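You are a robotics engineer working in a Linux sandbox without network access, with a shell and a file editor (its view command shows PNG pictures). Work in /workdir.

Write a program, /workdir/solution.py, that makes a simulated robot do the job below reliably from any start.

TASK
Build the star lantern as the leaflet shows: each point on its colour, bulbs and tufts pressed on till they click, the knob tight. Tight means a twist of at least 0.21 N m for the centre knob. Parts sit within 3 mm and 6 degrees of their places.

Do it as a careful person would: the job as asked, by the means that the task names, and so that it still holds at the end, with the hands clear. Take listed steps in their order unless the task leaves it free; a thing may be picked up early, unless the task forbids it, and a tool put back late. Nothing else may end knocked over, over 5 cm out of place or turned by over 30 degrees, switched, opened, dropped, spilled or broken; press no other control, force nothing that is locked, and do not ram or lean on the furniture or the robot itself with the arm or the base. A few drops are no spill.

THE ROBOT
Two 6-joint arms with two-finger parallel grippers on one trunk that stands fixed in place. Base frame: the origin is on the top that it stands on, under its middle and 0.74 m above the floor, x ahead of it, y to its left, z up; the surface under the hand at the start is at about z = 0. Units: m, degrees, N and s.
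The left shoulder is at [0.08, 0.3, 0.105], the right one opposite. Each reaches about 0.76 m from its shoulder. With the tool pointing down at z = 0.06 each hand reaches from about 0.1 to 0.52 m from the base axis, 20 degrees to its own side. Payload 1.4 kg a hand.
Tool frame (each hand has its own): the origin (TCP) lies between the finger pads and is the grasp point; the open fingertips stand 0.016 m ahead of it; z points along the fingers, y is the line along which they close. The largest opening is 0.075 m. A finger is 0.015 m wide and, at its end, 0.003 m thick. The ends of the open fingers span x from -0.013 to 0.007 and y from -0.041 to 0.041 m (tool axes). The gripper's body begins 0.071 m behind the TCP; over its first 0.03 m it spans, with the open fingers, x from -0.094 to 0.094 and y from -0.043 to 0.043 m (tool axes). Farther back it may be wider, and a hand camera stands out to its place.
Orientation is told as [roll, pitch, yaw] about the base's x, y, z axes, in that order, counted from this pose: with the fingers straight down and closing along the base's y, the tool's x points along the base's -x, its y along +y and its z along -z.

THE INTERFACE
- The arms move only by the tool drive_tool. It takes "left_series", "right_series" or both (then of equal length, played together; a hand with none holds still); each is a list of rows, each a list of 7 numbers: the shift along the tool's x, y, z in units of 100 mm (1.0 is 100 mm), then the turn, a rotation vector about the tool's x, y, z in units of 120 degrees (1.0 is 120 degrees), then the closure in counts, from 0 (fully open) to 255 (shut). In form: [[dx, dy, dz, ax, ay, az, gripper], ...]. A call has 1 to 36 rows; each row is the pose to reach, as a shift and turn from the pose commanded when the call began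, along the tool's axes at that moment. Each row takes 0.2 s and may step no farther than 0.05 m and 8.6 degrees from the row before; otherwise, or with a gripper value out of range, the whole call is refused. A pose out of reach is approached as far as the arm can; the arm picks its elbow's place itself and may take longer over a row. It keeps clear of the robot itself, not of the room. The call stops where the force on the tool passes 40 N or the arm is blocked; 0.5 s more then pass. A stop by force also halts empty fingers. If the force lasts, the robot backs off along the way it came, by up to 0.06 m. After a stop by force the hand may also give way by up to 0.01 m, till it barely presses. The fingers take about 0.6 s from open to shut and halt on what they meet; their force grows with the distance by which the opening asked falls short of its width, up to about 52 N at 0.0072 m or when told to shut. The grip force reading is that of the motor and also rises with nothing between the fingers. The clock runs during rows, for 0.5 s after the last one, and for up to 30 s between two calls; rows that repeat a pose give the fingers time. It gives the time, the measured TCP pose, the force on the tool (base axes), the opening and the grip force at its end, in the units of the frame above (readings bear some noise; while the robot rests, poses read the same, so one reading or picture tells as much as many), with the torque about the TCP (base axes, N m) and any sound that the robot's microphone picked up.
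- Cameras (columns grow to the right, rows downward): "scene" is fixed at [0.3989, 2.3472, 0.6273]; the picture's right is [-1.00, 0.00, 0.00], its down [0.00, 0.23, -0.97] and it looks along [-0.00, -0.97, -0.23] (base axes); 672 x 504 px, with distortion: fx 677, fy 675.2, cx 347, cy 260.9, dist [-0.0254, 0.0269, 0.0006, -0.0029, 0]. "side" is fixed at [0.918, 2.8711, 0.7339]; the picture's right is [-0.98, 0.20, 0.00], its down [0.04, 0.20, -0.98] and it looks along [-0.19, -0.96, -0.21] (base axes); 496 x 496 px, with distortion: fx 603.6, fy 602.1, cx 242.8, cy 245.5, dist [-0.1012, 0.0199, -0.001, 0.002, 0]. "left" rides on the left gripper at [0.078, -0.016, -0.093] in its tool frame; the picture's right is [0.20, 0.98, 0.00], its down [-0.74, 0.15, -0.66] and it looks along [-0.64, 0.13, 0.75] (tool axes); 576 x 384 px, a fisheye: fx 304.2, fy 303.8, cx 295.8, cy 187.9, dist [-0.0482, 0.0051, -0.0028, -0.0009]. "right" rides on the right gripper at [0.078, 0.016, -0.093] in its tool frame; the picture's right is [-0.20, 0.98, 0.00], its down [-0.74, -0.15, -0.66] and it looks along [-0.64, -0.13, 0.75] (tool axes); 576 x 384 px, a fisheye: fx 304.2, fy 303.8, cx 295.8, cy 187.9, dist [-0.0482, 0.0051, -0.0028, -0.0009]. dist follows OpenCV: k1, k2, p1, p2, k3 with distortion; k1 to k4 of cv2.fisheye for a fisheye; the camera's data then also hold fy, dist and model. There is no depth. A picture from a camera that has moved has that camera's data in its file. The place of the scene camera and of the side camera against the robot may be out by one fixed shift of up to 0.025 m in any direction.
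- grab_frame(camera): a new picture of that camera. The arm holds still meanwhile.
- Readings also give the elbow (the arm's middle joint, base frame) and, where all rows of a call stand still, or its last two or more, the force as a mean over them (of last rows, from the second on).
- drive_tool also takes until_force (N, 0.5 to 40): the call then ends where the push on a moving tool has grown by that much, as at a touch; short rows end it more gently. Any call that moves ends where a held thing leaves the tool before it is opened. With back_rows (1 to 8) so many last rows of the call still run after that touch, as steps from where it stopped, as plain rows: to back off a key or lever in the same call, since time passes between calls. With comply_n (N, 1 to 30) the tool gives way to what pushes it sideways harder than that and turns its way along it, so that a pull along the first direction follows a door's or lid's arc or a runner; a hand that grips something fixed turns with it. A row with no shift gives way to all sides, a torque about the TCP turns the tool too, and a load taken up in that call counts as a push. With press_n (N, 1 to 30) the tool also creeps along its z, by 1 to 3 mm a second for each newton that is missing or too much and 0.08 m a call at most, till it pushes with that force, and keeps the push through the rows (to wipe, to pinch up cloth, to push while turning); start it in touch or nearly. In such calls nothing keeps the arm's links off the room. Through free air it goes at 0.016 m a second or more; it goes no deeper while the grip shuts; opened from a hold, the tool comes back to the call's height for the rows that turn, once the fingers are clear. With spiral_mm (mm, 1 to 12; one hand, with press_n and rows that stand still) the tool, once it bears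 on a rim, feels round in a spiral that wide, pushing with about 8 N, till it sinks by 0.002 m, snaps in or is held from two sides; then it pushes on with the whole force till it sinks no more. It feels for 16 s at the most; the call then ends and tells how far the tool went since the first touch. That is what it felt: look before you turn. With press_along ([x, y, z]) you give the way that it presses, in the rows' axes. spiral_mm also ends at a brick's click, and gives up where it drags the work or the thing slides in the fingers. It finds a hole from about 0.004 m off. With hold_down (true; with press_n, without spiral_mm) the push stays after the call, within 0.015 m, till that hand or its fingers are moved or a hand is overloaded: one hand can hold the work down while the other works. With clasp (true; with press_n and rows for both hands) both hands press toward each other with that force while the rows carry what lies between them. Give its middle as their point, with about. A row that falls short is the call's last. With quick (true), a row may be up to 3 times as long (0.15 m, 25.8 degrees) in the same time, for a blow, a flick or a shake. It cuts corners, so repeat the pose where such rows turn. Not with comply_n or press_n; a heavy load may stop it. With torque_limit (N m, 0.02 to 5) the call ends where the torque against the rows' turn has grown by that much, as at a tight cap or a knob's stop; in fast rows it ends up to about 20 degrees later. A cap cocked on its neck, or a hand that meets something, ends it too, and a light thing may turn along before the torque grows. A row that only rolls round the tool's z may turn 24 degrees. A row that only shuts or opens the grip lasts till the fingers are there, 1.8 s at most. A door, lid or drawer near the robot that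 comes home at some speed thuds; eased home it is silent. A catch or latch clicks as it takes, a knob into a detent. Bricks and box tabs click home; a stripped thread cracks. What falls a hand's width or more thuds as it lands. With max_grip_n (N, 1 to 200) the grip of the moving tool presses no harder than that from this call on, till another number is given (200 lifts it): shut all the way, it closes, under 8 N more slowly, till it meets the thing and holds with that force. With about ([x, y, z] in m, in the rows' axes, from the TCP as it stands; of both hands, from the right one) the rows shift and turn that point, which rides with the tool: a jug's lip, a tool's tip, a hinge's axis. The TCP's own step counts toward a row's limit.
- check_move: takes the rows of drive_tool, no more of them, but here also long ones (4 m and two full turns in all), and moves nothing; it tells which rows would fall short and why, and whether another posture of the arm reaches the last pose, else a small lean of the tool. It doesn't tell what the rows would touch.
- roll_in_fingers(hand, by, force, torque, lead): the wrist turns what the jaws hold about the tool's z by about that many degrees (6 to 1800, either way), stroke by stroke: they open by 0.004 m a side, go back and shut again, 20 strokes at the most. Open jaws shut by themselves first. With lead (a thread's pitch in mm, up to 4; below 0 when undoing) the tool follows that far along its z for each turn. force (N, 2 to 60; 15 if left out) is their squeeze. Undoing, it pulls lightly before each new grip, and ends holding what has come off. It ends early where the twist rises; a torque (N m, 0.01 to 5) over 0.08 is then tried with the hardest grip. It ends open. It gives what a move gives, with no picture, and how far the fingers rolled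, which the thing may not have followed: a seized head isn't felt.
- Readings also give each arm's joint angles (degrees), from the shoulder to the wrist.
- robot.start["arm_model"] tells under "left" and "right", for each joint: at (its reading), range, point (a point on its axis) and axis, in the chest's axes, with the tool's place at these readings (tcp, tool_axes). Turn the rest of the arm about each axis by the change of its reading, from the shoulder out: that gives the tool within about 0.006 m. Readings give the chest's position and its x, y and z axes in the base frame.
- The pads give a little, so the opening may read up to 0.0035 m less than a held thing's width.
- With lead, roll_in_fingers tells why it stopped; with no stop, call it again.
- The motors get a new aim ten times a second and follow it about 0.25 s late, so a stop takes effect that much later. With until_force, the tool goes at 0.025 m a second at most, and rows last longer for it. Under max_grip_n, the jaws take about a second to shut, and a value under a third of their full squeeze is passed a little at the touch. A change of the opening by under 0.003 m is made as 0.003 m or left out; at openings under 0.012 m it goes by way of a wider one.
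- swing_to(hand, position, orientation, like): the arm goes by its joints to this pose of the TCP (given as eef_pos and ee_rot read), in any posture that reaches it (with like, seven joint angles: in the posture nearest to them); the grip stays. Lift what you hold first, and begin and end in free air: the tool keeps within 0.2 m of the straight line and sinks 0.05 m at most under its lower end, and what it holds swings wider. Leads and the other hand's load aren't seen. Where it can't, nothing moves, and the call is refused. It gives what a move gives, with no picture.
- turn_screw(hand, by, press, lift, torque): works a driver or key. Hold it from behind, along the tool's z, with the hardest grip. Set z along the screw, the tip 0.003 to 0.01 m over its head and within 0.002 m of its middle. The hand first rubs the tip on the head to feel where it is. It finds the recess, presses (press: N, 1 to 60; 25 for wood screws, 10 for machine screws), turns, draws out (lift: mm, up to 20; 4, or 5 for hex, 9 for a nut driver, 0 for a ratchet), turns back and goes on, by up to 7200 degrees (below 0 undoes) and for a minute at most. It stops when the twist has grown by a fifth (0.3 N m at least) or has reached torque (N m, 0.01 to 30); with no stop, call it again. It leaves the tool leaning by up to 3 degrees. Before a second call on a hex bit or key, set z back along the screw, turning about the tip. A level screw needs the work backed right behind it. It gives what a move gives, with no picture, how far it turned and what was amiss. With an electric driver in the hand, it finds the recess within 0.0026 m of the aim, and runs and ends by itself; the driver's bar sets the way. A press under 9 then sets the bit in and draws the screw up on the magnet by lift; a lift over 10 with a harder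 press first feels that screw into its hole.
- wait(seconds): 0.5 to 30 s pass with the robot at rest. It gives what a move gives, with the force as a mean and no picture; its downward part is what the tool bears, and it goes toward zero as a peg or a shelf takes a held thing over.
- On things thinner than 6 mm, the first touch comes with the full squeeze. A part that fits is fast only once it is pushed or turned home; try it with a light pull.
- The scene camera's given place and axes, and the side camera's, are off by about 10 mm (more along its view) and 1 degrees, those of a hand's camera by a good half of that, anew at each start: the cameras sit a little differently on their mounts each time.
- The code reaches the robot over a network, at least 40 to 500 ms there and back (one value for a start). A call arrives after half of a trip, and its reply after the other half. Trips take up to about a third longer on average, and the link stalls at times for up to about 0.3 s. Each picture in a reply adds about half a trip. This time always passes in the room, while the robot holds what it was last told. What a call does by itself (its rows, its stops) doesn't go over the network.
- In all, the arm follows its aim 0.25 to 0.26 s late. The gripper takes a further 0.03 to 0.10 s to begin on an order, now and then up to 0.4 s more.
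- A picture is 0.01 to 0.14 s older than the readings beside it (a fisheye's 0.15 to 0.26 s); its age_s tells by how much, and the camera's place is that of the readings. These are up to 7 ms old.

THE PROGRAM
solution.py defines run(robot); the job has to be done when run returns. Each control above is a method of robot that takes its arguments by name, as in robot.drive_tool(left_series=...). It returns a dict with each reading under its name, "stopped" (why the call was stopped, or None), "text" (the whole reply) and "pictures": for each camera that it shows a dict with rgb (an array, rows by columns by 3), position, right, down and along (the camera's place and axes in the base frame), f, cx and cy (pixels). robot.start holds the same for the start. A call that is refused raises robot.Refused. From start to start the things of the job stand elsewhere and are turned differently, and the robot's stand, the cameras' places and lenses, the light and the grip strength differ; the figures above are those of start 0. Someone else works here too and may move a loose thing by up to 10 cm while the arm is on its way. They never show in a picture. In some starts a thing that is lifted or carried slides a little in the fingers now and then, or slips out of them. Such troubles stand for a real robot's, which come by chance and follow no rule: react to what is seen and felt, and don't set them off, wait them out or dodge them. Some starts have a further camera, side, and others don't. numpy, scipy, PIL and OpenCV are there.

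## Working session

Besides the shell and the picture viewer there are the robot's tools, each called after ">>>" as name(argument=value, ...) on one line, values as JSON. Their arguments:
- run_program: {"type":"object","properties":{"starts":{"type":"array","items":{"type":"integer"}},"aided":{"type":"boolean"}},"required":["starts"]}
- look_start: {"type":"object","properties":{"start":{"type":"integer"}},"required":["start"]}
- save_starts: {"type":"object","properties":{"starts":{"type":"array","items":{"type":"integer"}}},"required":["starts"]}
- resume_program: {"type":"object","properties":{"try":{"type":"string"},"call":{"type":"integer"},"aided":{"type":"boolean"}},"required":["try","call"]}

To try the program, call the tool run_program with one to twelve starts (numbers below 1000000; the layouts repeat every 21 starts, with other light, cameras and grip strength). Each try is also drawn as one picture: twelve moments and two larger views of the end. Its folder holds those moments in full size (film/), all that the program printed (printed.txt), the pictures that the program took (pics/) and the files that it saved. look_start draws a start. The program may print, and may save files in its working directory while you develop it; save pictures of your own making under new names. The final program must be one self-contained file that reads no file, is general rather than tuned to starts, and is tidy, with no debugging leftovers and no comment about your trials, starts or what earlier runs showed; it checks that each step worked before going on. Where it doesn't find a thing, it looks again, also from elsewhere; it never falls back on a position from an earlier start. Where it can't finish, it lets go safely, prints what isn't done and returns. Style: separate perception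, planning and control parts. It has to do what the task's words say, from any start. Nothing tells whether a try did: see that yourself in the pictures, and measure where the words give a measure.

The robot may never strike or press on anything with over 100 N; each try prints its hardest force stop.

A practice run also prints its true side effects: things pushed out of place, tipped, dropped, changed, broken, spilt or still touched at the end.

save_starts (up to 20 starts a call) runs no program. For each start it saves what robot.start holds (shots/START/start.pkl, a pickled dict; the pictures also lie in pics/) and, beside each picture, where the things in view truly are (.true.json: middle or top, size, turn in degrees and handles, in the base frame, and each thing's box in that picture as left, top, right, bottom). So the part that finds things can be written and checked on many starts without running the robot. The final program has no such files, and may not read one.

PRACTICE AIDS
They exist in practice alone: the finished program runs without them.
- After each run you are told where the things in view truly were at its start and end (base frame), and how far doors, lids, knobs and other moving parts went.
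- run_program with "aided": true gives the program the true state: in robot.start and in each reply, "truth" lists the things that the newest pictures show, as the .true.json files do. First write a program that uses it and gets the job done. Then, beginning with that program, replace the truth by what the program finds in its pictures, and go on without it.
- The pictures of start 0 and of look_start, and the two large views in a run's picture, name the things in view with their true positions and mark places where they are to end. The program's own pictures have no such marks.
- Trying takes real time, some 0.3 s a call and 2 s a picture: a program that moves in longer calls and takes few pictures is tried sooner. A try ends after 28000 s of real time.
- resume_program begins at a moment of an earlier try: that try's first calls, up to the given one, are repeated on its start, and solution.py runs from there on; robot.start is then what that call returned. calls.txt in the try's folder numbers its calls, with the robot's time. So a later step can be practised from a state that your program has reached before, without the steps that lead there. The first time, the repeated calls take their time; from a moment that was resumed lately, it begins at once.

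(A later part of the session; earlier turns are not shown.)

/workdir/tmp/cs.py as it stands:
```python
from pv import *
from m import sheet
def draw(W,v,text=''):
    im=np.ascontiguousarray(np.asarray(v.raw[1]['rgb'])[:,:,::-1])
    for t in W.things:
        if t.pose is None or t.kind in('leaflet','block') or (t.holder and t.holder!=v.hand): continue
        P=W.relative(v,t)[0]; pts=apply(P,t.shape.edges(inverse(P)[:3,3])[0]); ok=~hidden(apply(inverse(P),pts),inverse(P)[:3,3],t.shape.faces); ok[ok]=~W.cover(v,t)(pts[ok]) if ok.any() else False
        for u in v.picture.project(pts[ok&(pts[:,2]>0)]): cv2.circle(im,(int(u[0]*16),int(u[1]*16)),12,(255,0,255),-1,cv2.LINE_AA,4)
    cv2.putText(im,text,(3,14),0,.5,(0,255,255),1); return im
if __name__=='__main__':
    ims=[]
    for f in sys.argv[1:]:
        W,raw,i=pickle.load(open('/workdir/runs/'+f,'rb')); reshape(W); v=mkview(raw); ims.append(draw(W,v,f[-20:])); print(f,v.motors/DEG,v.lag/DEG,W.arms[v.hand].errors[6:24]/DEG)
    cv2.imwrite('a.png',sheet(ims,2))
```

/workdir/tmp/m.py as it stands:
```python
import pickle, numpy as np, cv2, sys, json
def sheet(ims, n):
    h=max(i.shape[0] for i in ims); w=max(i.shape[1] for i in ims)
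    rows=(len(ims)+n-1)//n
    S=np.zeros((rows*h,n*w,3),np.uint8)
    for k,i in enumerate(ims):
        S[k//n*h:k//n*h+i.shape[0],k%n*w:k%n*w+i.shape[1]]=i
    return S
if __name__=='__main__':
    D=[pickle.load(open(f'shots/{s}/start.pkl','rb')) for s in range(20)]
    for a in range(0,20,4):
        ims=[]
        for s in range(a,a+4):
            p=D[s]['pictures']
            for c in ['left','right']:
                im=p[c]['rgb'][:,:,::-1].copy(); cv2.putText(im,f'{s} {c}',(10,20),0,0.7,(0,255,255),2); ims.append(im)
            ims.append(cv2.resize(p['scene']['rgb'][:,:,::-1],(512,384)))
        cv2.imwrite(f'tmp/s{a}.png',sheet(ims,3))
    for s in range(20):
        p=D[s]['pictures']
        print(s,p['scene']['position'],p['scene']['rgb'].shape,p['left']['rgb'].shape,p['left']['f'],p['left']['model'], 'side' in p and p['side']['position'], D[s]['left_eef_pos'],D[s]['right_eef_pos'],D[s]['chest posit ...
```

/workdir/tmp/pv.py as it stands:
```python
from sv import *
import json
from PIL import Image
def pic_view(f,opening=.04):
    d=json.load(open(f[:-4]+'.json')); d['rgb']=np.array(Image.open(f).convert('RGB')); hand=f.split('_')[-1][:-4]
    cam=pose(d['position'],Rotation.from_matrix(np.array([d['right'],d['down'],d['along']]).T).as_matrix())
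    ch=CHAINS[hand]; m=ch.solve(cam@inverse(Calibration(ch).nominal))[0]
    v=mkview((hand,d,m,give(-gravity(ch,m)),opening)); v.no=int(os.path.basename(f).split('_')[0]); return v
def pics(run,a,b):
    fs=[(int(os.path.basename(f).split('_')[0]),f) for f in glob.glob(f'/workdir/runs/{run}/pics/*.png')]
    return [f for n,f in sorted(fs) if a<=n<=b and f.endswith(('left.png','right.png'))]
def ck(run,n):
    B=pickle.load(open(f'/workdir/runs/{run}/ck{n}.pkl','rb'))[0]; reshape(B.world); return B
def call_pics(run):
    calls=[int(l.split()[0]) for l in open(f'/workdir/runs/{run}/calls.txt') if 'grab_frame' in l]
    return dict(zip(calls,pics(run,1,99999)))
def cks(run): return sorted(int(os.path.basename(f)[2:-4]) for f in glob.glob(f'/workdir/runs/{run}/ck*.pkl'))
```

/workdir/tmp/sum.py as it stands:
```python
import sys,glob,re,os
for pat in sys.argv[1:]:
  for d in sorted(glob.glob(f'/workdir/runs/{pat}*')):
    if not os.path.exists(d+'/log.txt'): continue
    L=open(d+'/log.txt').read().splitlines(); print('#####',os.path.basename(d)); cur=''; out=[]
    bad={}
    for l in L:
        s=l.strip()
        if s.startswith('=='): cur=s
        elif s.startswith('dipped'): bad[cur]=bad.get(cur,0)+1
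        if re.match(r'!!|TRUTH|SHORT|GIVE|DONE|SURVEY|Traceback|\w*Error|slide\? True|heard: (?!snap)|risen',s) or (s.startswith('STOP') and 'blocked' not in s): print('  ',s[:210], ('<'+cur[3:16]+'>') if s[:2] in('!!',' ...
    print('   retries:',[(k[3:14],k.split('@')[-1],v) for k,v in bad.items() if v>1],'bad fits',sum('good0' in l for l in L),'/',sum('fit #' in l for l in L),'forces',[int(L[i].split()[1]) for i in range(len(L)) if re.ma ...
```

>>> run_program(starts=[240,232,247,250,261,236,245,233])

```text
start 240: the program ran to its end; ended at 1938 s after 1112 calls; force stops 3, the hardest at 40 N; side effects: none; picture: runs/052_start240/film.png
truly, at the start (base frame, m): star frame middle [0.536, -0.028, 0.039], turned 177.0 degrees; red star point middle [0.791, 0.003, 0.032], turned 4.0 degrees; yellow star point middle [0.321, -0.068, 0.032], turned -93.0 degrees; green star point middle [0.789, -0.109, 0.032], turned 4.0 degrees; blue star point middle [0.781, 0.17, 0.032], turned -15.0 degrees; white star point middle [0.203, -0.065, 0.032], turned -81.0 degrees; centre rosette middle [0.078, -0.133, 0.009], turned 175.0 degrees; lantern bulb middle [0.328, 0.162, 0.022], turned 166.0 degrees; lantern bulb middle [0.287, 0.173, 0.022], turned 166.0 degrees; lantern bulb middle [0.246, 0.183, 0.022], turned 166.0 degrees; lantern bulb middle [0.165, 0.204, 0.022], turned 166.0 degrees; tinsel tuft middle [0.336, 0.053, 0.014], turned 164.0 degrees; tinsel tuft middle [0.285, 0.086, 0.014], turned 161.0 degrees; tinsel tuft middle [0.233, 0.048, 0.014], turned -172.0 degrees; tinsel tuft middle [0.121, -0.022, 0.014], turned -179.0 degrees; tinsel tuft middle [0.153, 0.059, 0.014], turned -156.0 degrees
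truly, at the end (base frame, m): star frame middle [0.521, 0.164, 0.039], turned 145.0 degrees; red star point middle [0.475, 0.1, 0.038], turned -125.0 degrees; yellow star point middle [0.443, 0.195, 0.038], turned 164.0 degrees; green star point middle [0.523, 0.255, 0.038], turned 90.0 degrees; blue star point middle [0.605, 0.197, 0.038], turned 18.0 degrees; white star point middle [0.575, 0.101, 0.038], turned -53.0 degrees; centre rosette middle [0.524, 0.17, 0.062], turned -90.0 degrees; tinsel tuft middle [0.653, 0.13, 0.025], turned -125.0 degrees; tinsel tuft middle [0.602, 0.28, 0.025], turned -159.0 degrees; tinsel tuft middle [0.526, 0.035, 0.025], turned -140.0 degrees; tinsel tuft middle [0.397, 0.126, 0.025], turned 139.0 degrees; tinsel tuft middle [0.444, 0.278, 0.025], turned -72.0 degrees; centre knob middle [0.524, 0.17, 0.081], turned 103.0 degrees; bulb block middle [0.245, 0.184, 0.008], turned 166.0 degrees; lantern leaflet middle [0.55, -0.314, 0.133], turned -180.0 degrees

start 232: the program ran to its end; ended at 2431 s after 1065 calls; force stops 0; side effects: none; picture: runs/052_start232/film.png
truly, at the start (base frame, m): star frame middle [0.51, -0.065, 0.039], turned -179.0 degrees; red star point middle [0.786, -0.045, 0.032], turned 0.0 degrees; yellow star point middle [0.284, -0.149, 0.032], turned -86.0 degrees; green star point middle [0.765, -0.179, 0.032], turned 1.0 degrees; blue star point middle [0.741, 0.077, 0.032], turned 0.0 degrees; white star point middle [0.179, -0.225, 0.032], turned -96.0 degrees; centre rosette middle [0.066, -0.129, 0.009], turned 170.0 degrees; lantern bulb middle [0.313, 0.097, 0.022], turned 158.0 degrees; lantern bulb middle [0.274, 0.113, 0.022], turned 158.0 degrees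; lantern bulb middle [0.236, 0.129, 0.022], turned 158.0 degrees; lantern bulb middle [0.197, 0.145, 0.022], turned 158.0 degrees; lantern bulb middle [0.158, 0.161, 0.022], turned 158.0 degrees; tinsel tuft middle [0.298, 0.024, 0.014], turned -151.0 degrees; tinsel tuft middle [0.234, 0.016, 0.014], turned -176.0 degrees; tinsel tuft middle [0.153, 0.041, 0.014], turned 168.0 degrees; tinsel tuft middle [0.154, -0.052, 0.014], turned 166.0 degrees
truly, at the end (base frame, m): star frame middle [0.45, -0.083, 0.039], turned 179.0 degrees; red star point middle [0.448, -0.162, 0.038], turned -91.0 degrees; yellow star point middle [0.369, -0.102, 0.038], turned -163.0 degrees; green star point middle [0.402, -0.008, 0.038], turned 125.0 degrees; blue star point middle [0.501, -0.009, 0.038], turned 53.0 degrees; white star point middle [0.53, -0.105, 0.038], turned -19.0 degrees; centre rosette middle [0.45, -0.077, 0.062], turned 155.0 degrees; tinsel tuft middle [0.528, -0.187, 0.025], turned 168.0 degrees; tinsel tuft middle [0.579, -0.037, 0.025], turned -158.0 degrees; tinsel tuft middle [0.322, -0.033, 0.025], turned -165.0 degrees; tinsel tuft middle [0.369, -0.185, 0.025], turned 99.0 degrees; tinsel tuft middle [0.452, 0.058, 0.025], turned -77.0 degrees; centre knob middle [0.45, -0.077, 0.081], turned -73.0 degrees; bulb block middle [0.235, 0.128, 0.008], turned 157.0 degrees; lantern leaflet middle [0.529, -0.352, 0.133], turned -179.0 degrees

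start 247: the program ran to its end; ended at 2198 s after 1048 calls; force stops 0; side effects: none; picture: runs/052_start247/film.png
truly, at the start (base frame, m): star frame middle [0.482, -0.041, 0.039], turned 179.0 degrees; red star point middle [0.789, -0.043, 0.032], turned 5.0 degrees; yellow star point middle [0.265, -0.116, 0.032], turned -98.0 degrees; green star point middle [0.761, -0.168, 0.032], turned -3.0 degrees; blue star point middle [0.757, 0.083, 0.032], turned -2.0 degrees; white star point middle [0.146, -0.122, 0.032], turned -91.0 degrees; centre rosette middle [0.038, -0.117, 0.009], turned 169.0 degrees; lantern bulb middle [0.357, 0.162, 0.022], turned 163.0 degrees; lantern bulb middle [0.317, 0.175, 0.022], turned 163.0 degrees; lantern bulb middle [0.277, 0.187, 0.022], turned 163.0 degrees; lantern bulb middle [0.236, 0.2, 0.022], turned 163.0 degrees; lantern bulb middle [0.196, 0.212, 0.022], turned 163.0 degrees; tinsel tuft middle [0.286, 0.031, 0.014], turned 165.0 degrees; tinsel tuft middle [0.23, 0.052, 0.014], turned -167.0 degrees; tinsel tuft middle [0.222, 0.005, 0.014], turned 171.0 degrees; tinsel tuft middle [0.172, 0.094, 0.014], turned -155.0 degrees
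truly, at the end (base frame, m): star frame middle [0.466, -0.055, 0.039], turned 179.0 degrees; red star point middle [0.465, -0.133, 0.038], turned -91.0 degrees; yellow star point middle [0.386, -0.073, 0.038], turned -163.0 degrees; green star point middle [0.418, 0.021, 0.038], turned 125.0 degrees; blue star point middle [0.516, 0.019, 0.038], turned 53.0 degrees; white star point middle [0.547, -0.076, 0.038], turned -19.0 degrees; centre rosette middle [0.466, -0.048, 0.062], turned 168.0 degrees; lantern bulb middle [0.506, 0.005, 0.03], turned 155.0 degrees; lantern bulb middle [0.529, -0.069, 0.03], turned 129.0 degrees; lantern bulb middle [0.403, -0.068, 0.03], turned 134.0 degrees; lantern bulb middle [0.428, 0.006, 0.03], turned 123.0 degrees; lantern bulb middle [0.465, -0.114, 0.03], turned 116.0 degrees; tinsel tuft middle [0.595, -0.008, 0.025], turned 167.0 degrees; tinsel tuft middle [0.544, -0.158, 0.025], turned 138.0 degrees; tinsel tuft middle [0.468, 0.087, 0.025], turned -159.0 degrees; tinsel tuft middle [0.385, -0.156, 0.025], turned 138.0 degrees

start 250: the program ran to its end; ended at 1981 s after 1088 calls; force stops 0; side effects: none; picture: runs/052_start250/film.png
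truly, at the start (base frame, m): star frame middle [0.501, -0.072, 0.039], turned -178.0 degrees; red star point middle [0.8, -0.033, 0.032], turned 5.0 degrees; yellow star point middle [0.273, -0.143, 0.032], turned -101.0 degrees; green star point middle [0.752, -0.177, 0.032], turned 12.0 degrees; blue star point middle [0.729, 0.172, 0.032], turned 2.0 degrees; white star point middle [0.153, -0.136, 0.032], turned -98.0 degrees; centre rosette middle [-0.001, -0.12, 0.009], turned -160.0 degrees; lantern bulb middle [0.252, 0.166, 0.022], turned -158.0 degrees; tinsel tuft middle [0.422, 0.123, 0.014], turned -155.0 degrees; tinsel tuft middle [0.312, -0.017, 0.014], turned 154.0 degrees; tinsel tuft middle [0.197, 0.045, 0.014], turned 163.0 degrees; tinsel tuft middle [0.125, 0.047, 0.014], turned -167.0 degrees; tinsel tuft middle [0.093, -0.024, 0.014], turned -168.0 degrees; lantern leaflet middle [0.51, -0.362, 0.133], turned 179.0 degrees; bulb block middle [0.175, 0.134, 0.008], turned -158.0 degrees
truly, at the end (base frame, m): star frame middle [0.471, 0.165, 0.039], turned 179.0 degrees; red star point middle [0.469, 0.086, 0.038], turned -91.0 degrees; yellow star point middle [0.392, 0.147, 0.038], turned -163.0 degrees; green star point middle [0.424, 0.241, 0.038], turned 125.0 degrees; blue star point middle [0.524, 0.238, 0.038], turned 53.0 degrees; white star point middle [0.551, 0.143, 0.038], turned -19.0 degrees; centre rosette middle [0.471, 0.171, 0.062], turned 170.0 degrees; tinsel tuft middle [0.474, 0.306, 0.025], turned -157.0 degrees; tinsel tuft middle [0.601, 0.21, 0.025], turned -174.0 degrees; tinsel tuft middle [0.548, 0.06, 0.025], turned -163.0 degrees; tinsel tuft middle [0.344, 0.216, 0.025], turned -112.0 degrees; tinsel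 tuft middle [0.39, 0.064, 0.025], turned 77.0 degrees; centre knob middle [0.471, 0.171, 0.081], turned -55.0 degrees; bulb block middle [0.173, 0.134, 0.008], turned -158.0 degrees; lantern leaflet middle [0.51, -0.362, 0.133], turned 179.0 degrees

start 261: the program ran to its end; ended at 2898 s after 1501 calls; force stops 0; side effects: none; picture: runs/052_start261/film.png
truly, at the start (base frame, m): star frame middle [0.536, -0.028, 0.039], turned 177.0 degrees; red star point middle [0.791, 0.003, 0.032], turned 4.0 degrees; yellow star point middle [0.321, -0.068, 0.032], turned -93.0 degrees; green star point middle [0.789, -0.109, 0.032], turned 4.0 degrees; blue star point middle [0.781, 0.17, 0.032], turned -15.0 degrees; white star point middle [0.203, -0.065, 0.032], turned -81.0 degrees; centre rosette middle [0.078, -0.133, 0.009], turned 175.0 degrees; lantern bulb middle [0.328, 0.162, 0.022], turned 166.0 degrees; lantern bulb middle [0.287, 0.173, 0.022], turned 166.0 degrees; lantern bulb middle [0.246, 0.183, 0.022], turned 166.0 degrees; lantern bulb middle [0.206, 0.194, 0.022], turned 166.0 degrees; lantern bulb middle [0.165, 0.204, 0.022], turned 166.0 degrees; tinsel tuft middle [0.336, 0.053, 0.014], turned 164.0 degrees; tinsel tuft middle [0.285, 0.086, 0.014], turned 161.0 degrees; tinsel tuft middle [0.233, 0.048, 0.014], turned -172.0 degrees; tinsel tuft middle [0.121, -0.022, 0.014], turned -179.0 degrees
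truly, at the end (base frame, m): star frame middle [0.416, -0.025, 0.039], turned 152.0 degrees; red star point middle [0.379, -0.094, 0.038], turned -118.0 degrees; yellow star point middle [0.335, -0.005, 0.038], turned 170.0 degrees; green star point middle [0.406, 0.065, 0.038], turned 98.0 degrees; blue star point middle [0.495, 0.02, 0.038], turned 26.0 degrees; white star point middle [0.477, -0.079, 0.038], turned -45.0 degrees; centre rosette middle [0.419, -0.019, 0.062], turned -80.0 degrees; lantern bulb middle [0.465, -0.066, 0.03], turned 180.0 degrees; lantern bulb middle [0.478, 0.011, 0.03], turned 176.0 degrees; lantern bulb middle [0.388, -0.077, 0.03], turned 153.0 degrees; lantern bulb middle [0.409, 0.046, 0.03], turned 159.0 degrees; lantern bulb middle [0.354, -0.008, 0.03], turned 156.0 degrees; tinsel tuft middle [0.298, -0.079, 0.025], turned 175.0 degrees; tinsel tuft middle [0.481, 0.101, 0.025], turned -151.0 degrees; tinsel tuft middle [0.439, -0.152, 0.025], turned -132.0 degrees; tinsel tuft middle [0.552, -0.041, 0.025], turned 126.0 degrees

start 236: the program ran to its end; ended at 1421 s after 828 calls; force stops 0; side effects: none; picture: runs/052_start236/film.png
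truly, at the start (base frame, m): star frame middle [0.36, 0.282, 0.039], turned -91.0 degrees; red star point middle [0.341, 0.603, 0.032], turned 78.0 degrees; yellow star point middle [0.466, 0.063, 0.032], turned -3.0 degrees; green star point middle [0.456, 0.603, 0.032], turned 98.0 degrees; blue star point middle [0.195, 0.527, 0.032], turned 103.0 degrees; white star point middle [0.518, -0.057, 0.032], turned 2.0 degrees; centre rosette middle [0.397, -0.169, 0.009], turned -98.0 degrees; lantern bulb middle [0.143, 0.04, 0.022], turned -109.0 degrees; tinsel tuft middle [0.264, 0.081, 0.014], turned -95.0 degrees; tinsel tuft middle [0.358, 0.092, 0.014], turned -112.0 degrees; tinsel tuft middle [0.387, -0.046, 0.014], turned -99.0 degrees; tinsel tuft middle [0.269, 0.033, 0.014], turned -87.0 degrees; tinsel tuft middle [0.216, -0.012, 0.014], turned -124.0 degrees; centre knob middle [0.247, -0.073, 0.011], turned -76.0 degrees; lantern leaflet middle [0.645, 0.369, 0.133], turned -86.0 degrees; bulb block middle [0.129, 0.0, 0.008], turned -109.0 degrees
truly, at the end (base frame, m): star frame middle [0.358, 0.282, 0.039], turned -92.0 degrees; red star point middle [0.437, 0.279, 0.038], turned -2.0 degrees; yellow star point middle [0.375, 0.201, 0.038], turned -74.0 degrees; green star point middle [0.283, 0.235, 0.038], turned -146.0 degrees; blue star point middle [0.286, 0.333, 0.038], turned 142.0 degrees; white star point middle [0.381, 0.362, 0.038], turned 70.0 degrees; centre rosette middle [0.351, 0.282, 0.062], turned -39.0 degrees; tinsel tuft middle [0.314, 0.412, 0.025], turned 11.0 degrees; tinsel tuft middle [0.463, 0.358, 0.025], turned -63.0 degrees; tinsel tuft middle [0.458, 0.199, 0.025], turned -78.0 degrees; tinsel tuft middle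 [0.217, 0.286, 0.025], turned 1.0 degrees; tinsel tuft middle [0.306, 0.155, 0.025], turned -114.0 degrees; centre knob middle [0.352, 0.282, 0.081], turned -150.0 degrees; bulb block middle [0.129, 0.002, 0.008], turned -109.0 degrees; lantern leaflet middle [0.645, 0.369, 0.133], turned -86.0 degrees

start 245: the program ran to its end; ended at 1694 s after 927 calls; force stops 0; side effects: none; picture: runs/052_start245/film.png
truly, at the start (base frame, m): star frame middle [0.298, 0.363, 0.039], turned -91.0 degrees; red star point middle [0.29, 0.613, 0.032], turned 96.0 degrees; yellow star point middle [0.389, 0.147, 0.032], turned -1.0 degrees; green star point middle [0.458, 0.635, 0.032], turned 69.0 degrees; blue star point middle [0.171, 0.614, 0.032], turned 103.0 degrees; white star point middle [0.356, 0.019, 0.032], turned 0.0 degrees; centre rosette middle [0.406, -0.125, 0.009], turned -73.0 degrees; lantern bulb middle [0.114, 0.145, 0.022], turned -83.0 degrees; lantern bulb middle [0.119, 0.103, 0.022], turned -83.0 degrees; lantern bulb middle [0.124, 0.061, 0.022], turned -83.0 degrees; lantern bulb middle [0.129, 0.019, 0.022], turned -83.0 degrees; lantern bulb middle [0.133, -0.022, 0.022], turned -83.0 degrees; tinsel tuft middle [0.265, 0.181, 0.014], turned -91.0 degrees; tinsel tuft middle [0.248, 0.113, 0.014], turned -111.0 degrees; tinsel tuft middle [0.245, 0.023, 0.014], turned -78.0 degrees; tinsel tuft middle [0.215, -0.029, 0.014], turned -107.0 degrees
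truly, at the end (base frame, m): star frame middle [0.289, 0.464, 0.039], turned -91.0 degrees; red star point middle [0.367, 0.462, 0.038], turned -1.0 degrees; yellow star point middle [0.307, 0.383, 0.038], turned -73.0 degrees; green star point middle [0.214, 0.416, 0.038], turned -145.0 degrees; blue star point middle [0.214, 0.515, 0.038], turned 144.0 degrees; white star point middle [0.31, 0.544, 0.038], turned 71.0 degrees; centre rosette middle [0.282, 0.464, 0.062], turned 1.0 degrees; lantern bulb middle [0.348, 0.463, 0.03], turned -41.0 degrees; lantern bulb middle [0.228, 0.426, 0.03], turned 12.0 degrees; lantern bulb middle [0.301, 0.401, 0.03], turned 7.0 degrees; lantern bulb middle [0.304, 0.526, 0.03], turned 33.0 degrees; lantern bulb middle [0.229, 0.504, 0.03], turned 59.0 degrees; tinsel tuft middle [0.393, 0.541, 0.025], turned -55.0 degrees; tinsel tuft middle [0.243, 0.593, 0.025], turned -18.0 degrees; tinsel tuft middle [0.147, 0.466, 0.025], turned 86.0 degrees; tinsel tuft middle [0.238, 0.336, 0.025], turned -22.0 degrees

start 233: the program ran to its end; ended at 2199 s after 1095 calls; force stops 0; side effects: none; picture: runs/052_start233/film.png
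truly, at the start (base frame, m): star frame middle [0.475, 0.17, 0.039], turned -130.0 degrees; red star point middle [0.644, 0.362, 0.032], turned 40.0 degrees; yellow star point middle [0.36, -0.051, 0.032], turned -39.0 degrees; green star point middle [0.744, 0.295, 0.032], turned 54.0 degrees; blue star point middle [0.546, 0.474, 0.032], turned 44.0 degrees; white star point middle [0.299, -0.149, 0.032], turned -41.0 degrees; centre rosette middle [0.217, -0.249, 0.009], turned -120.0 degrees; lantern bulb middle [0.211, 0.133, 0.022], turned -159.0 degrees; lantern bulb middle [0.172, 0.118, 0.022], turned -159.0 degrees; lantern bulb middle [0.133, 0.103, 0.022], turned -159.0 degrees; lantern bulb middle [0.094, 0.087, 0.022], turned -159.0 degrees; lantern bulb middle [0.055, 0.072, 0.022], turned -159.0 degrees; tinsel tuft middle [0.272, 0.061, 0.014], turned -153.0 degrees; tinsel tuft middle [0.245, 0.004, 0.014], turned -136.0 degrees; tinsel tuft middle [0.193, -0.019, 0.014], turned -122.0 degrees; tinsel tuft middle [0.233, -0.064, 0.014], turned -99.0 degrees
truly, at the end (base frame, m): star frame middle [0.443, 0.176, 0.039], turned -129.0 degrees; red star point middle [0.504, 0.127, 0.038], turned -39.0 degrees; yellow star point middle [0.407, 0.102, 0.038], turned -111.0 degrees; green star point middle [0.354, 0.186, 0.038], turned 177.0 degrees; blue star point middle [0.417, 0.262, 0.038], turned 105.0 degrees; white star point middle [0.508, 0.226, 0.038], turned 33.0 degrees; centre rosette middle [0.438, 0.18, 0.062], turned 32.0 degrees; tinsel tuft middle [0.487, 0.306, 0.025], turned -115.0 degrees; tinsel tuft middle [0.472, 0.05, 0.025], turned -89.0 degrees; tinsel tuft middle [0.573, 0.173, 0.025], turned -87.0 degrees; tinsel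 tuft middle [0.334, 0.266, 0.025], turned -29.0 degrees; centre knob middle [0.438, 0.18, 0.081], turned 122.0 degrees; bulb block middle [0.133, 0.104, 0.008], turned -159.0 degrees
```

```bash
cd /workdir; python tmp/sum.py 052 | cut -c1-260
```

```text
##### 052_start232
   SURVEY leaflet [0.2  0.01] 1, red  1, whit 1, blue 2, gree 1, yell 1, rose 1, knob 2, tuft 2, tuft 2, tuft 2, tuft 2, tuft 112, bulb 1, bulb 41, bulb 1, bulb 1, bulb 2 
   risen 0.67 
   SHORT [-0.53  2.19 -3.51  2.4  -0.25 -1.25] 
   !! knocked away [] @1024 <tuft left cos>
   DONE 
   retries: [] bad fits 17 / 865 forces [32, 27, 27, 22, 27, 16, 10, 16, 16, 10] ['checkpoint 1064 left 0 cpu 276']
##### 052_start233
   SURVEY leaflet [ 0.21 -0.  ] -4, red  1, whit 1, blue 1, gree 1, yell 1, rose 3, knob 999, tuft 1, tuft 1, tuft 1, tuft 66, tuft 3, bulb 1, bulb 1, bulb 1, bulb 1, bulb 314 
   !! TROUBLE the bulb is not where it was @163 <bulb left cos>
   !! knocked away [] @174 <bulb left cos>
   !! knocked away ['rosette'] @190 <bulb left cos>
   !! knocked away [] @214 <bulb left cos>
   SHORT [  0.04  -2.56  -1.7   -1.02  14.72 157.73] 
   SHORT [-0.4   2.78 -3.92  2.58  0.76  0.44] 
   !! knocked away [] @575 <green point l>
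   risen 0.61 
   SHORT [-0.38 -3.17  9.48 -3.98  0.5   0.21] 
   DONE 
   retries: [('bulb left c', '272', 2), ('tuft left c', '955', 4)] bad fits 28 / 812 forces [16, 27, 22, 22, 27, 16, 16, 10, 16, 16] ['checkpoint 1094 left 0 cpu 375']
##### 052_start236
   SURVEY leaflet [0.2  0.07] 8, red  4, whit 77, blue 4, gree 3, yell 2, rose 4, knob 999, tuft 2, tuft 1, tuft 3, tuft 3, tuft 2, bulb 3, bulb 2, bulb 3, bulb 2, bulb 42 
   risen 0.43 
   DONE 
   retries: [] bad fits 2 / 570 forces [27, 22, 22, 27, 22, 16, 16, 16, 16, 10] ['checkpoint 827 left 0 cpu 182']
##### 052_start240
   SURVEY leaflet [0.2  0.02] 4, red  1, whit 1, blue 3, gree 1, yell 1, rose 2, knob 999, tuft 0, tuft 0, tuft 0, tuft 1, tuft 1, bulb 0, bulb 83, bulb 0, bulb 2, bulb 42 
   !! TROUBLE the frame is not where it was @441 <white point l>
   STOP stopped in row 2 (left hand): the force on the tool passed its limit at 40 N (the readings are from after the stop); the commanded pose is now the measured one <white point l>
   !! TROUBLE stopped in row 2 (left hand): the force on the tool passed its limit at 40 N (the readings are from after the stop); the commanded pose is now the measured one @455 <white point l>
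   STOP stopped in row 5 (left hand): the force on the tool passed its limit at 40 N (the readings are from after the stop); the commanded pose is now the measured one <white point l>
   slide? True [ 1.34 -1.25 -4.6   4.63 -0.88  1.13] <blue point le>
   SHORT [ 0.35 -1.23  1.64 -4.15  0.67 -0.67] 
   slide? True [-0.4   1.41  3.39 -3.01 -1.17  0.05] <blue point le>
   SHORT [ 0.22  2.46 -4.65  0.57  0.8  -0.97] 
   SHORT [-0.01  2.08 -3.63  2.18 -0.66 -0.57] 
   risen 1.22 
   SHORT [ 0.28  3.14 -4.47  2.46  1.04  1.1 ] 
   STOP stopped in row 1 (left hand): the force on the tool passed its limit at 40 N (the readings are from after the stop); the commanded pose is now the measured one <tuft left cos>
   !! TROUBLE stopped in row 1 (left hand): the force on the tool passed its limit at 40 N (the readings are from after the stop); the commanded pose is now the measured one @1082 <tuft left cos>
   SHORT [ 0.44  2.44 -3.98  2.4  -1.07 -0.76] 
   DONE 
   retries: [('bulb left c', '196', 2), ('white point', '422', 2)] bad fits 57 / 788 forces [27, 27, 22, 16, 22, 16, 10, 10, 16, 10] ['checkpoint 1111 left 0 cpu 242']
##### 052_start245
   SURVEY leaflet [ 0.2  -0.08] 6, red  2, whit 2, blue 0, gree 2, yell 1, rose 2, knob 999, tuft 1, tuft 1, tuft 1, tuft 1, tuft 1, bulb 43, bulb 1, bulb 127, bulb 85, bulb 41 
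   risen 0.48 
   DONE 
   retries: [] bad fits 3 / 628 forces [22, 22, 22, 22, 27, 16, 16, 10, 16, 16] ['checkpoint 926 left 0 cpu 170']
##### 052_start247
   SURVEY leaflet [0.21 0.06] 1, red  1, whit 2, blue 2, gree 1, yell 3, rose 3, knob 999, tuft 2, tuft 2, tuft 69, tuft 1, tuft 2, bulb 2, bulb 1, bulb 2, bulb 1, bulb 1 
   SHORT [ 0.31  2.55 -3.64  0.44  0.94 -0.87] 
   STOP stopped in row 11 (left hand): the held thing left the tool; the commanded pose is now the measured one <white point l>
   !! TROUBLE stopped in row 11 (left hand): the held thing left the tool; the commanded pose is now the measured one @375 <white point l>
   !! knocked away [] @385 <white point l>
   SHORT [ 1.1   3.26 -4.58  1.2  -0.93 -1.21] 
   SHORT [ 0.35  2.84 -5.05  0.91 -0.69 -0.98] 
   risen 0.47 
   SHORT [ 0.33  3.14 -4.18  2.4   0.19  0.1 ] 
   DONE 
   retries: [] bad fits 12 / 773 forces [22, 27, 22, 27, 27, 10, 16, 16, 16, 16] ['checkpoint 1047 left 0 cpu 250']
##### 052_start250
   SURVEY leaflet [0.21 0.02] -4, red  2, whit 2, blue 2, gree 1, yell 1, rose 4, knob 999, tuft 2, tuft 2, tuft 1, tuft 76, tuft 3, bulb 3, bulb 3, bulb 3, bulb 3, bulb 3 
   !! TROUBLE the yellow point is not where it was @205 <yellow point >
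   !! knocked away [] @215 <yellow point >
   SHORT [-0.65 -3.27  9.67 -9.72 -1.3  -2.72] 
   slide? True [-0.78 -6.15  1.33  1.99  0.01 -0.12] <knob right co>
   risen 0.38 
   DONE 
   retries: [('tuft left c', '916', 2), ('tuft left c', '966', 2)] bad fits 19 / 873 forces [22, 27, 22, 22, 32, 10, 10, 16, 16, 16] ['checkpoint 1087 left 0 cpu 273']
##### 052_start261
   SURVEY leaflet [ 0.2 -0. ] 5, red  1, whit 2, blue 2, gree 1, yell 0, rose 2, knob 999, tuft 1, tuft 2, tuft 2, tuft 2, tuft 1, bulb 1, bulb 85, bulb 43, bulb 1, bulb 0 
   SHORT [ 0.07  2.71 -3.93  2.22  0.82  0.68] 
   STOP stopped in row 11 (left hand): the held thing left the tool; the commanded pose is now the measured one <blue point le>
   !! TROUBLE stopped in row 11 (left hand): the held thing left the tool; the commanded pose is now the measured one @536 <blue point le>
   !! knocked away [] @546 <blue point le>
   !! TROUBLE the fingers did not close on the blue point @571 <blue point le>
   !! knocked away [] @581 <blue point le>
   !! knocked away [] @589 <blue point le>
   !! TROUBLE the blue point is not where it was @612 <blue point le>
   !! knocked away [] @622 <blue point le>
   !! knocked away [] @631 <blue point le>
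   !! knocked away [] @656 <blue point le>
   !! TROUBLE the blue point is not where it was @680 <blue point le>
   !! knocked away [] @690 <blue point le>
   SHORT [ 0.21  2.28 -3.56  2.37  1.05 -0.72] 
   slide? True [ 0.47 -4.83  3.14  1.2  -0.18  0.64] <knob left cos>
   risen 1.20 
   !! TROUBLE the tuft is out of reach @1379 <tuft left cos>
   SHORT [-0.17  2.08 -4.07  2.45  0.64 -0.5 ] 
   DONE 
   retries: [('bulb left c', '95', 2), ('bulb left c', '173', 3), ('tuft left c', '1294', 2)] bad fits 56 / 1238 forces [32, 27, 16, 27, 22, 16, 16, 10, 16, 16] ['checkpoint 1500 left 0 cpu 602']
```

```bash
cd /workdir; ls runs/052_start233/film runs/052_start233/pics | head -30 | tr '\n' ' '; grep -n -B12 -A8 "157.73" runs/052_start233/log.txt | cut -c1-170; echo ------; grep -n -B32 -A30 "TROUBLE the frame is not" runs/052_start240/log.txt | cut -c1-150
```

```text
runs/052_start233/film: 00_0s.png 01_47s.png 02_111s.png 03_198s.png 04_310s.png 05_483s.png 06_802s.png 07_1101s.png 08_1367s.png 09_1597s.png 10_1965s.png 11_2199s.png  runs/052_start233/pics: 000_left.json 000_left.png 000_right.json 000_right.png 000_scene.json 000_scene.png 000_side.json 000_side.png 001_left.json 001_left.png 002_right.json 002_right.png 008_left.json 008_left.png 010_left.json 240-   fit #210 tuft good1 m0.96 t0.92 n52 [-0.89 -0.86 -0.22 -0.65  0.25 -0.15]
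241-   fit #202 tuft good1 m0.92 t0.97 n51 [-2.69 -1.48  4.16 -0.59 -0.32 -0.17]
242-   fit #210 tuft good1 m0.84 t0.83 n32 [-1.61 -1.33  4.5   0.47 -0.14  0.16]
243-   fit #202 tuft good1 m0.96 t0.92 n51 [-1.94 -2.31  3.25  0.15  0.45 -0.22]
244-   fit #202 tuft good1 m0.94 t0.96 n51 [-2.42  0.21  0.74 -0.46 -0.07 -0.15]
245-  !! knocked away [] @214
246-   find bulb 12 views [array([89., 85.,  6.,  0.]), array([49., 70.,  6.,  0.])] True [0.19 0.13 0.13 0.08] 25s
247-   fit #218 frame good1 m0.92 t0.91 n193 [-0.42 -0.04  0.69  0.   -0.08  0.02]
248-   fit #220 frame good1 m0.82 t0.96 n767 [-1.4  -0.14  0.79  0.04 -0.14  0.03]
249-   fit #222 frame good1 m0.90 t0.90 n284 [-1.45  0.32 -1.55  0.02 -0.19 -0.08]
250-   find bulb 4 views [array([89., 85.,  6.,  0.])] True [ 0.21  0.15 -0.19] 27s
251-   fit #224 frame good1 m0.87 t0.95 n653 [-0.16  0.32  0.05 -0.02 -0.02 -0.03]
252:  SHORT [  0.04  -2.56  -1.7   -1.02  14.72 157.73] 
253-   find bulb 4 views [array([50., 70.,  6.,  0.])] True [0.19 0.19 0.15] 22s
254-  seat bulb [-352.65  -23.33   -8.16    0.01    0.13    0.  ]
255-  == bulb left cost 1.90 pitch 15 [0.09 0.09]  @233
256-   fit #235 frame good1 m0.89 t0.97 n392 [ 0.48  0.37 -0.09 -0.03  0.03  0.01]
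257-   fit #235 bulb good1 m1.00 t0.90 n47 [ 0.25  0.5   0.51 -1.07 -0.43 -0.09]
258-   fit #237 frame good1 m0.86 t0.96 n310 [ 0.08 -0.05 -0.06  0.    0.   -0.02]
259-   fit #237 bulb good1 m1.00 t0.93 n47 [-0.03  0.06 -0.94 -1.42 -0.17  0.41]
260-   fit #239 frame good1 m0.85 t0.95 n290 [-0.14  0.27  0.05 -0.01 -0.02  0.01]
------
430-    trim [ 0.  -0.3  0. ] [-0.02  0.   -0.03  0.05 -0.39 -0.03] [ 0.02 -0.04  0.    0.   -0.09  0.15  0.   -0.39 -0.03] 
431-   fit #415 frame good1 m0.85 t0.89 n297 [-0.2  -0.07  0.07  0.02 -0.01 -0.01]
432-   fit #415 red point good1 m0.92 t0.93 n190 [-0.16  0.35 -0.26 -0.12 -0.21 -0.31]
433-  miss 0.32 
434-  dipped point [-0.91 -0.8   3.05 -0.72  0.78  0.07]
435-  seat point [-0.44 -0.55  1.28 -0.83  0.83 -0.03]
436-   fit #422 frame good1 m0.86 t0.96 n376 [-0.59  0.16  0.33  0.   -0.03  0.02]
437-   fit #422 red point good1 m0.84 t0.92 n201 [-0.81  0.62  0.48 -1.6  -0.32 -0.71]
438-  seat point [-0.19 -1.02  0.31 -1.56 -0.3   0.19]
439-checkpoint 422 left 11 cpu 121
440-  seat point [-366.78 -161.6    -5.81    0.02    0.    -27.36]
441-  == white point left cost 1.10 pitch 30 [ 0.19 -0.05]  @422
442-   fit #424 white point good1 m0.96 t0.97 n169 [ 1.39 -0.36  0.2  -0.06  0.21 -0.13]
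443-   fit #426 white point good1 m0.94 t0.92 n187 [ 0.26  0.57  0.9   0.05  0.01 -0.11]
444-   fit #428 white point good1 m0.97 t0.96 n182 [-1.03 -0.3   0.24  0.33 -0.1  -0.19]
445-  miss 2.63 
446-    trim [ 0.53 -0.47  0.  ] [-0.01  0.03 -0.13  0.2  -0.31  0.  ] [ 0.09  0.    0.    0.   -0.04  0.15  0.   -0.39 -0.04] 
447-    trim [ 0.48 -0.18  0.  ] [-0.01  0.02  0.04  0.45 -0.21  0.1 ] [ 0.06  0.    0.    0.   -0.05  0.15  0.   -0.39 -0.03] 
448-   fit #431 white point good1 m0.96 t0.97 n187 [-0.84  0.09  0.26  0.3  -0.29 -0.08]
449-  miss 0.51 
450-   fit #433 white point good1 m0.94 t0.96 n181 [-0.14 -0.03  0.04  0.32 -0.1  -0.13]
451-  grip off [0.31 0.47 0.26 1.13 0.05 0.33] 
452-  opening 0.0146 42.70 
453-   fit #436 frame good1 m0.81 t0.70 n75 [ 1.11  0.33 -0.97 -0.02  0.15  0.02]
454-   fit #436 white point good1 m0.92 t0.97 n195 [-0.49 -0.03 -0.    0.35 -0.48 -0.34]
455-  held [-1.32 -0.2   0.95  0.42 -0.87  0.37] 
456-   fit #438 frame good1 m0.89 t0.91 n137 [-1.63  1.67  2.4  -0.16 -0.45  0.17]
457-   fit #438 white point good1 m0.88 t0.87 n196 [-0.23  0.02 -0.72  0.13 -0.38 -0.52]
458-   fit #440 frame good0 m0.20 t0.93 n111 [ 0.3  -0.51 -0.45  0.08  0.08 -0.04]
459-   fit #440 white point good1 m0.90 t0.92 n196 [-0.23  0.1  -0.49  0.1  -0.3  -0.35]
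460-   fit #441 frame good0 m0.34 t0.93 n110 [ 0.35 -0.68 -0.67  0.1   0.08 -0.04]
461-   fit #441 white point good1 m0.90 t0.92 n196 [-0.18  0.11 -0.45  0.07 -0.26 -0.29]
462:  !! TROUBLE the frame is not where it was @441
463-   find frame 1 views  True [ 0.16 -0.81 -0.87] 2s
464-   fit #447 frame good1 m0.78 t0.93 n257 [-0.08  0.17  0.16  0.   -0.02  0.06]
465-   fit #449 red point good1 m0.83 t0.97 n237 [-1.19  0.29 -1.83 -1.07  0.42 -0.42]
466-   fit #449 yellow point good1 m0.94 t0.89 n188 [-0.2  -0.46 -0.99 -0.43 -0.26  0.05]
467-   fit #449 frame good1 m0.82 t0.93 n443 [ 0.55 -0.32 -0.48 -0.03  0.14 -0.11]
468-   fit #452 frame good0 m0.27 t0.85 n67 [-0.62 -0.01  0.33  0.01 -0.17  0.04]
469-   fit #452 white point good1 m0.93 t0.90 n193 [-0.39 -0.28 -0.64  1.1   0.61 -0.72]
470-   fit #453 frame good0 m0.33 t0.88 n76 [-2.18  0.82  2.63 -0.03  0.2  -0.07]
471-   fit #453 white point good1 m0.93 t0.91 n193 [-0.33 -0.22 -0.67  0.94  0.54 -0.61]
472-  STOP stopped in row 2 (left hand): the force on the tool passed its limit at 40 N (the readings are from after the stop); the commanded pose is 
473-  !! TROUBLE stopped in row 2 (left hand): the force on the tool passed its limit at 40 N (the readings are from after the stop); the commanded po
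474-  STOP stopped in row 5 (left hand): the force on the tool passed its limit at 40 N (the readings are from after the stop); the commanded pose is 
475-   fit #460 frame good1 m0.98 t0.68 n52 [ 1.35  2.53  6.3  -0.06  0.05  0.02]
476-   fit #460 white point good1 m0.82 t0.97 n192 [ 0.07 -0.68 -1.3   1.19  1.99 -0.68]
477-   fit #462 frame good1 m0.87 t0.91 n130 [ 0.81 -1.06 -2.94  0.08 -0.1   0.03]
478-   fit #462 white point good1 m0.83 t0.91 n194 [ 0.19 -0.6  -0.65  0.92  1.66 -0.42]
479-  miss 2.97 
480-   fit #464 frame good1 m0.83 t0.93 n163 [ 0.38 -0.98 -1.72  0.12  0.22 -0.11]
481-   fit #464 white point good1 m0.93 t0.94 n176 [ 0.1  -0.51 -1.37  1.01  1.77 -0.39]
482-  seat point [11.43 -3.7  11.91 -0.07  0.2  -0.14]
483-  seat point [-0.88 -1.14  8.26 -0.13  0.21  0.02]
484-   fit #466 frame good1 m0.91 t0.84 n154 [-0.51 -0.7  -0.81  0.11  0.07 -0.08]
485-   fit #466 white point good1 m0.87 t0.94 n171 [ 0.19 -0.39 -1.06  0.71  1.18 -0.16]
486-  miss 1.01 
487-    trim [-0.16  0.    0.  ] [-0.01 -0.05  0.11 -0.59  0.09  0.03] [-0.08  0.   -0.06  0.   -0.05  0.15  0.   -0.3  -0.03] 
488-    trim [ 0.34 -0.19  0.  ] [-0.    0.01 -0.01  0.12 -0.37 -0.  ] [-0.07  0.   -0.06  0.   -0.02  0.15  0.   -0.3   0.01] 
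489-    trim [0.23 0.17 0.  ] [ 0.   -0.02  0.2   0.14 -0.04  0.04] [-0.21  0.   -0.06  0.   -0.01  0.19  0.   -0.3   0.01] 
490-    trim [0.   0.21 0.  ] [ 0.   -0.01 -0.02  0.03  0.23 -0.  ] [-0.2  -0.02 -0.06  0.   -0.01  0.18  0.   -0.3   0.01] 
491-   fit #471 frame good1 m0.90 t0.93 n150 [-0.4  -0.68 -0.16  0.08 -0.06 -0.04]
492-   fit #471 white point good1 m0.89 t0.93 n170 [ 0.11 -0.33 -0.91  0.73  1.51 -0.42]
```

View /workdir/runs/052_start233/film.png

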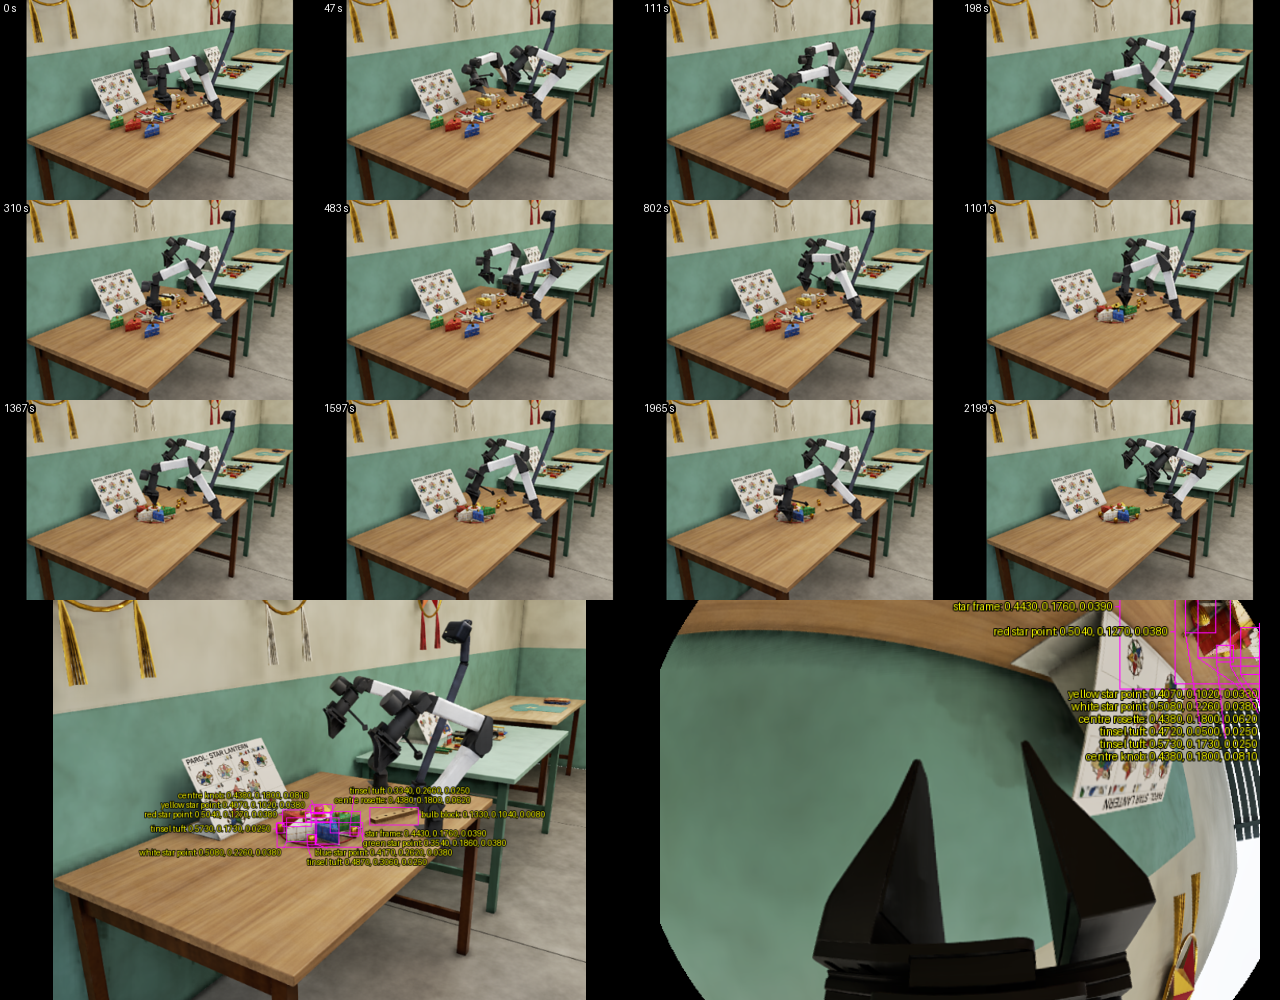

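```bash
cd /workdir/tmp; python cs.py 052_start240/case_0440_frame.pkl 052_start240/case_0452_frame.pkl 052_start240/case_0453_frame.pkl; sed -n 436,462p ../runs/052_start240/calls.txt | cut -c1-100 | tr '\n' ';'; grep "== " ../runs/052_start240/log.txt | cut -c1-120
```

```text
052_start240/case_0440_frame.pkl [-19.67  46.83  38.24  62.52   9.42  12.65] [-0.21 -0.74 -0.45 -0.36  0.19  0.1 ] [  0.02   0.15   0.13   3.05   0.29   3.68  -5.12  48.92 -20.37  25.9   13.64  -0.35   0.04   0.04   0.03   0.06  -0.03  -0.01]
052_start240/case_0452_frame.pkl [-19.5   54.21  19.11  75.32   9.1   12.52] [-0.21 -0.66 -0.44 -0.33  0.19  0.1 ] [  0.03   0.15   0.13   3.05   0.28   3.68  -5.03  49.34 -20.    26.13  14.01   1.24  -0.    -0.    -0.    -0.    -0.     0.  ]
052_start240/case_0453_frame.pkl [-19.5   54.21  19.11  75.32   9.1   12.52] [-0.21 -0.66 -0.44 -0.33  0.19  0.1 ] [  0.03   0.15   0.13   3.05   0.28   3.67  -5.03  49.34 -19.97  26.18  14.01   1.24  -0.    -0.    -0.    -0.    -0.     0.  ]
436 752.0 s grab_frame;437 756.9 s drive_tool;438 757.0 s grab_frame;439 759.7 s drive_tool;440 759.8 s grab_frame;441 760.2 s grab_frame;442 761.9 s drive_tool;443 763.4 s drive_tool;444 769.5 s drive_tool;445 769.6 s grab_frame;446 778.3 s drive_tool;447 778.4 s grab_frame;448 783.5 s drive_tool;449 783.6 s grab_frame;450 787.8 s drive_tool;451 792.2 s drive_tool;452 792.4 s grab_frame;453 792.9 s grab_frame;454 794.5 s drive_tool;455 795.3 s swing_to;456 796.5 s drive_tool;457 798.1 s drive_tool;458 798.9 s swing_to;459 801.2 s drive_tool;460 801.3 s grab_frame;461 804.8 s drive_tool;462 804.9 s grab_frame;  == slide left [ 0.53 -0.02] [  0.  112.5   0. ] @56
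  == slide left [0.53 0.08] [  0. 100.   0.] @78
  == bulb left cost 1.60 pitch 15 [0.24 0.18]  @99
  == bulb left cost 1.80 pitch 25 [0.32 0.16]  @148
  == bulb left cost 1.90 pitch 10 [0.2  0.19]  @196
  == bulb left cost 1.90 pitch 25 [0.28 0.17]  @239
  == bulb left cost 2.60 pitch 5 [0.16 0.2 ]  @277
  == yellow point left cost 2.40 pitch 20 [ 0.32 -0.05]  @313
  == draw left [0.77 0.  ] [-135.    0.    0.] @359
  == red point left cost 7.00 pitch 50 [0.64 0.  ] [ 0.3  -0.04] @370
  == red point left cost 1.10 pitch 20 [ 0.3  -0.04]  @394
  == white point left cost 1.10 pitch 30 [ 0.19 -0.05]  @422
  == blue point left cost 10.40 pitch 65 [0.76 0.17] [ 0.39 -0.04] @490
  == blue point left cost 1.20 pitch 30 [ 0.39 -0.04]  @511
  == draw right [ 0.76 -0.11] [-90.   0.   0.] @549
  == green point right cost 6.40 pitch 55 [ 0.67 -0.11] [ 0.3  -0.04] @562
  == green point left cost 0.40 pitch 20 [ 0.3  -0.04]  @584
  == rosette left cost 1.00 pitch 20 [ 0.07 -0.13]  @616
  == knob left cost 3.30 pitch 20 [0.08 0.14]  @641
  == tighten left [ 40.  60. 150.] @671
  == tuft left cost 0.80 pitch 10 [0.15 0.06]  @905
  == tuft left cost 1.10 pitch 25 [0.23 0.05]  @938
  == tuft left cost 1.20 pitch 25 [0.28 0.09]  @968
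  == tuft right cost 1.70 pitch 30 [ 0.11 -0.02]  @1025
  == tuft left cost 8.70 pitch 45 [0.33 0.05]  @1062
```

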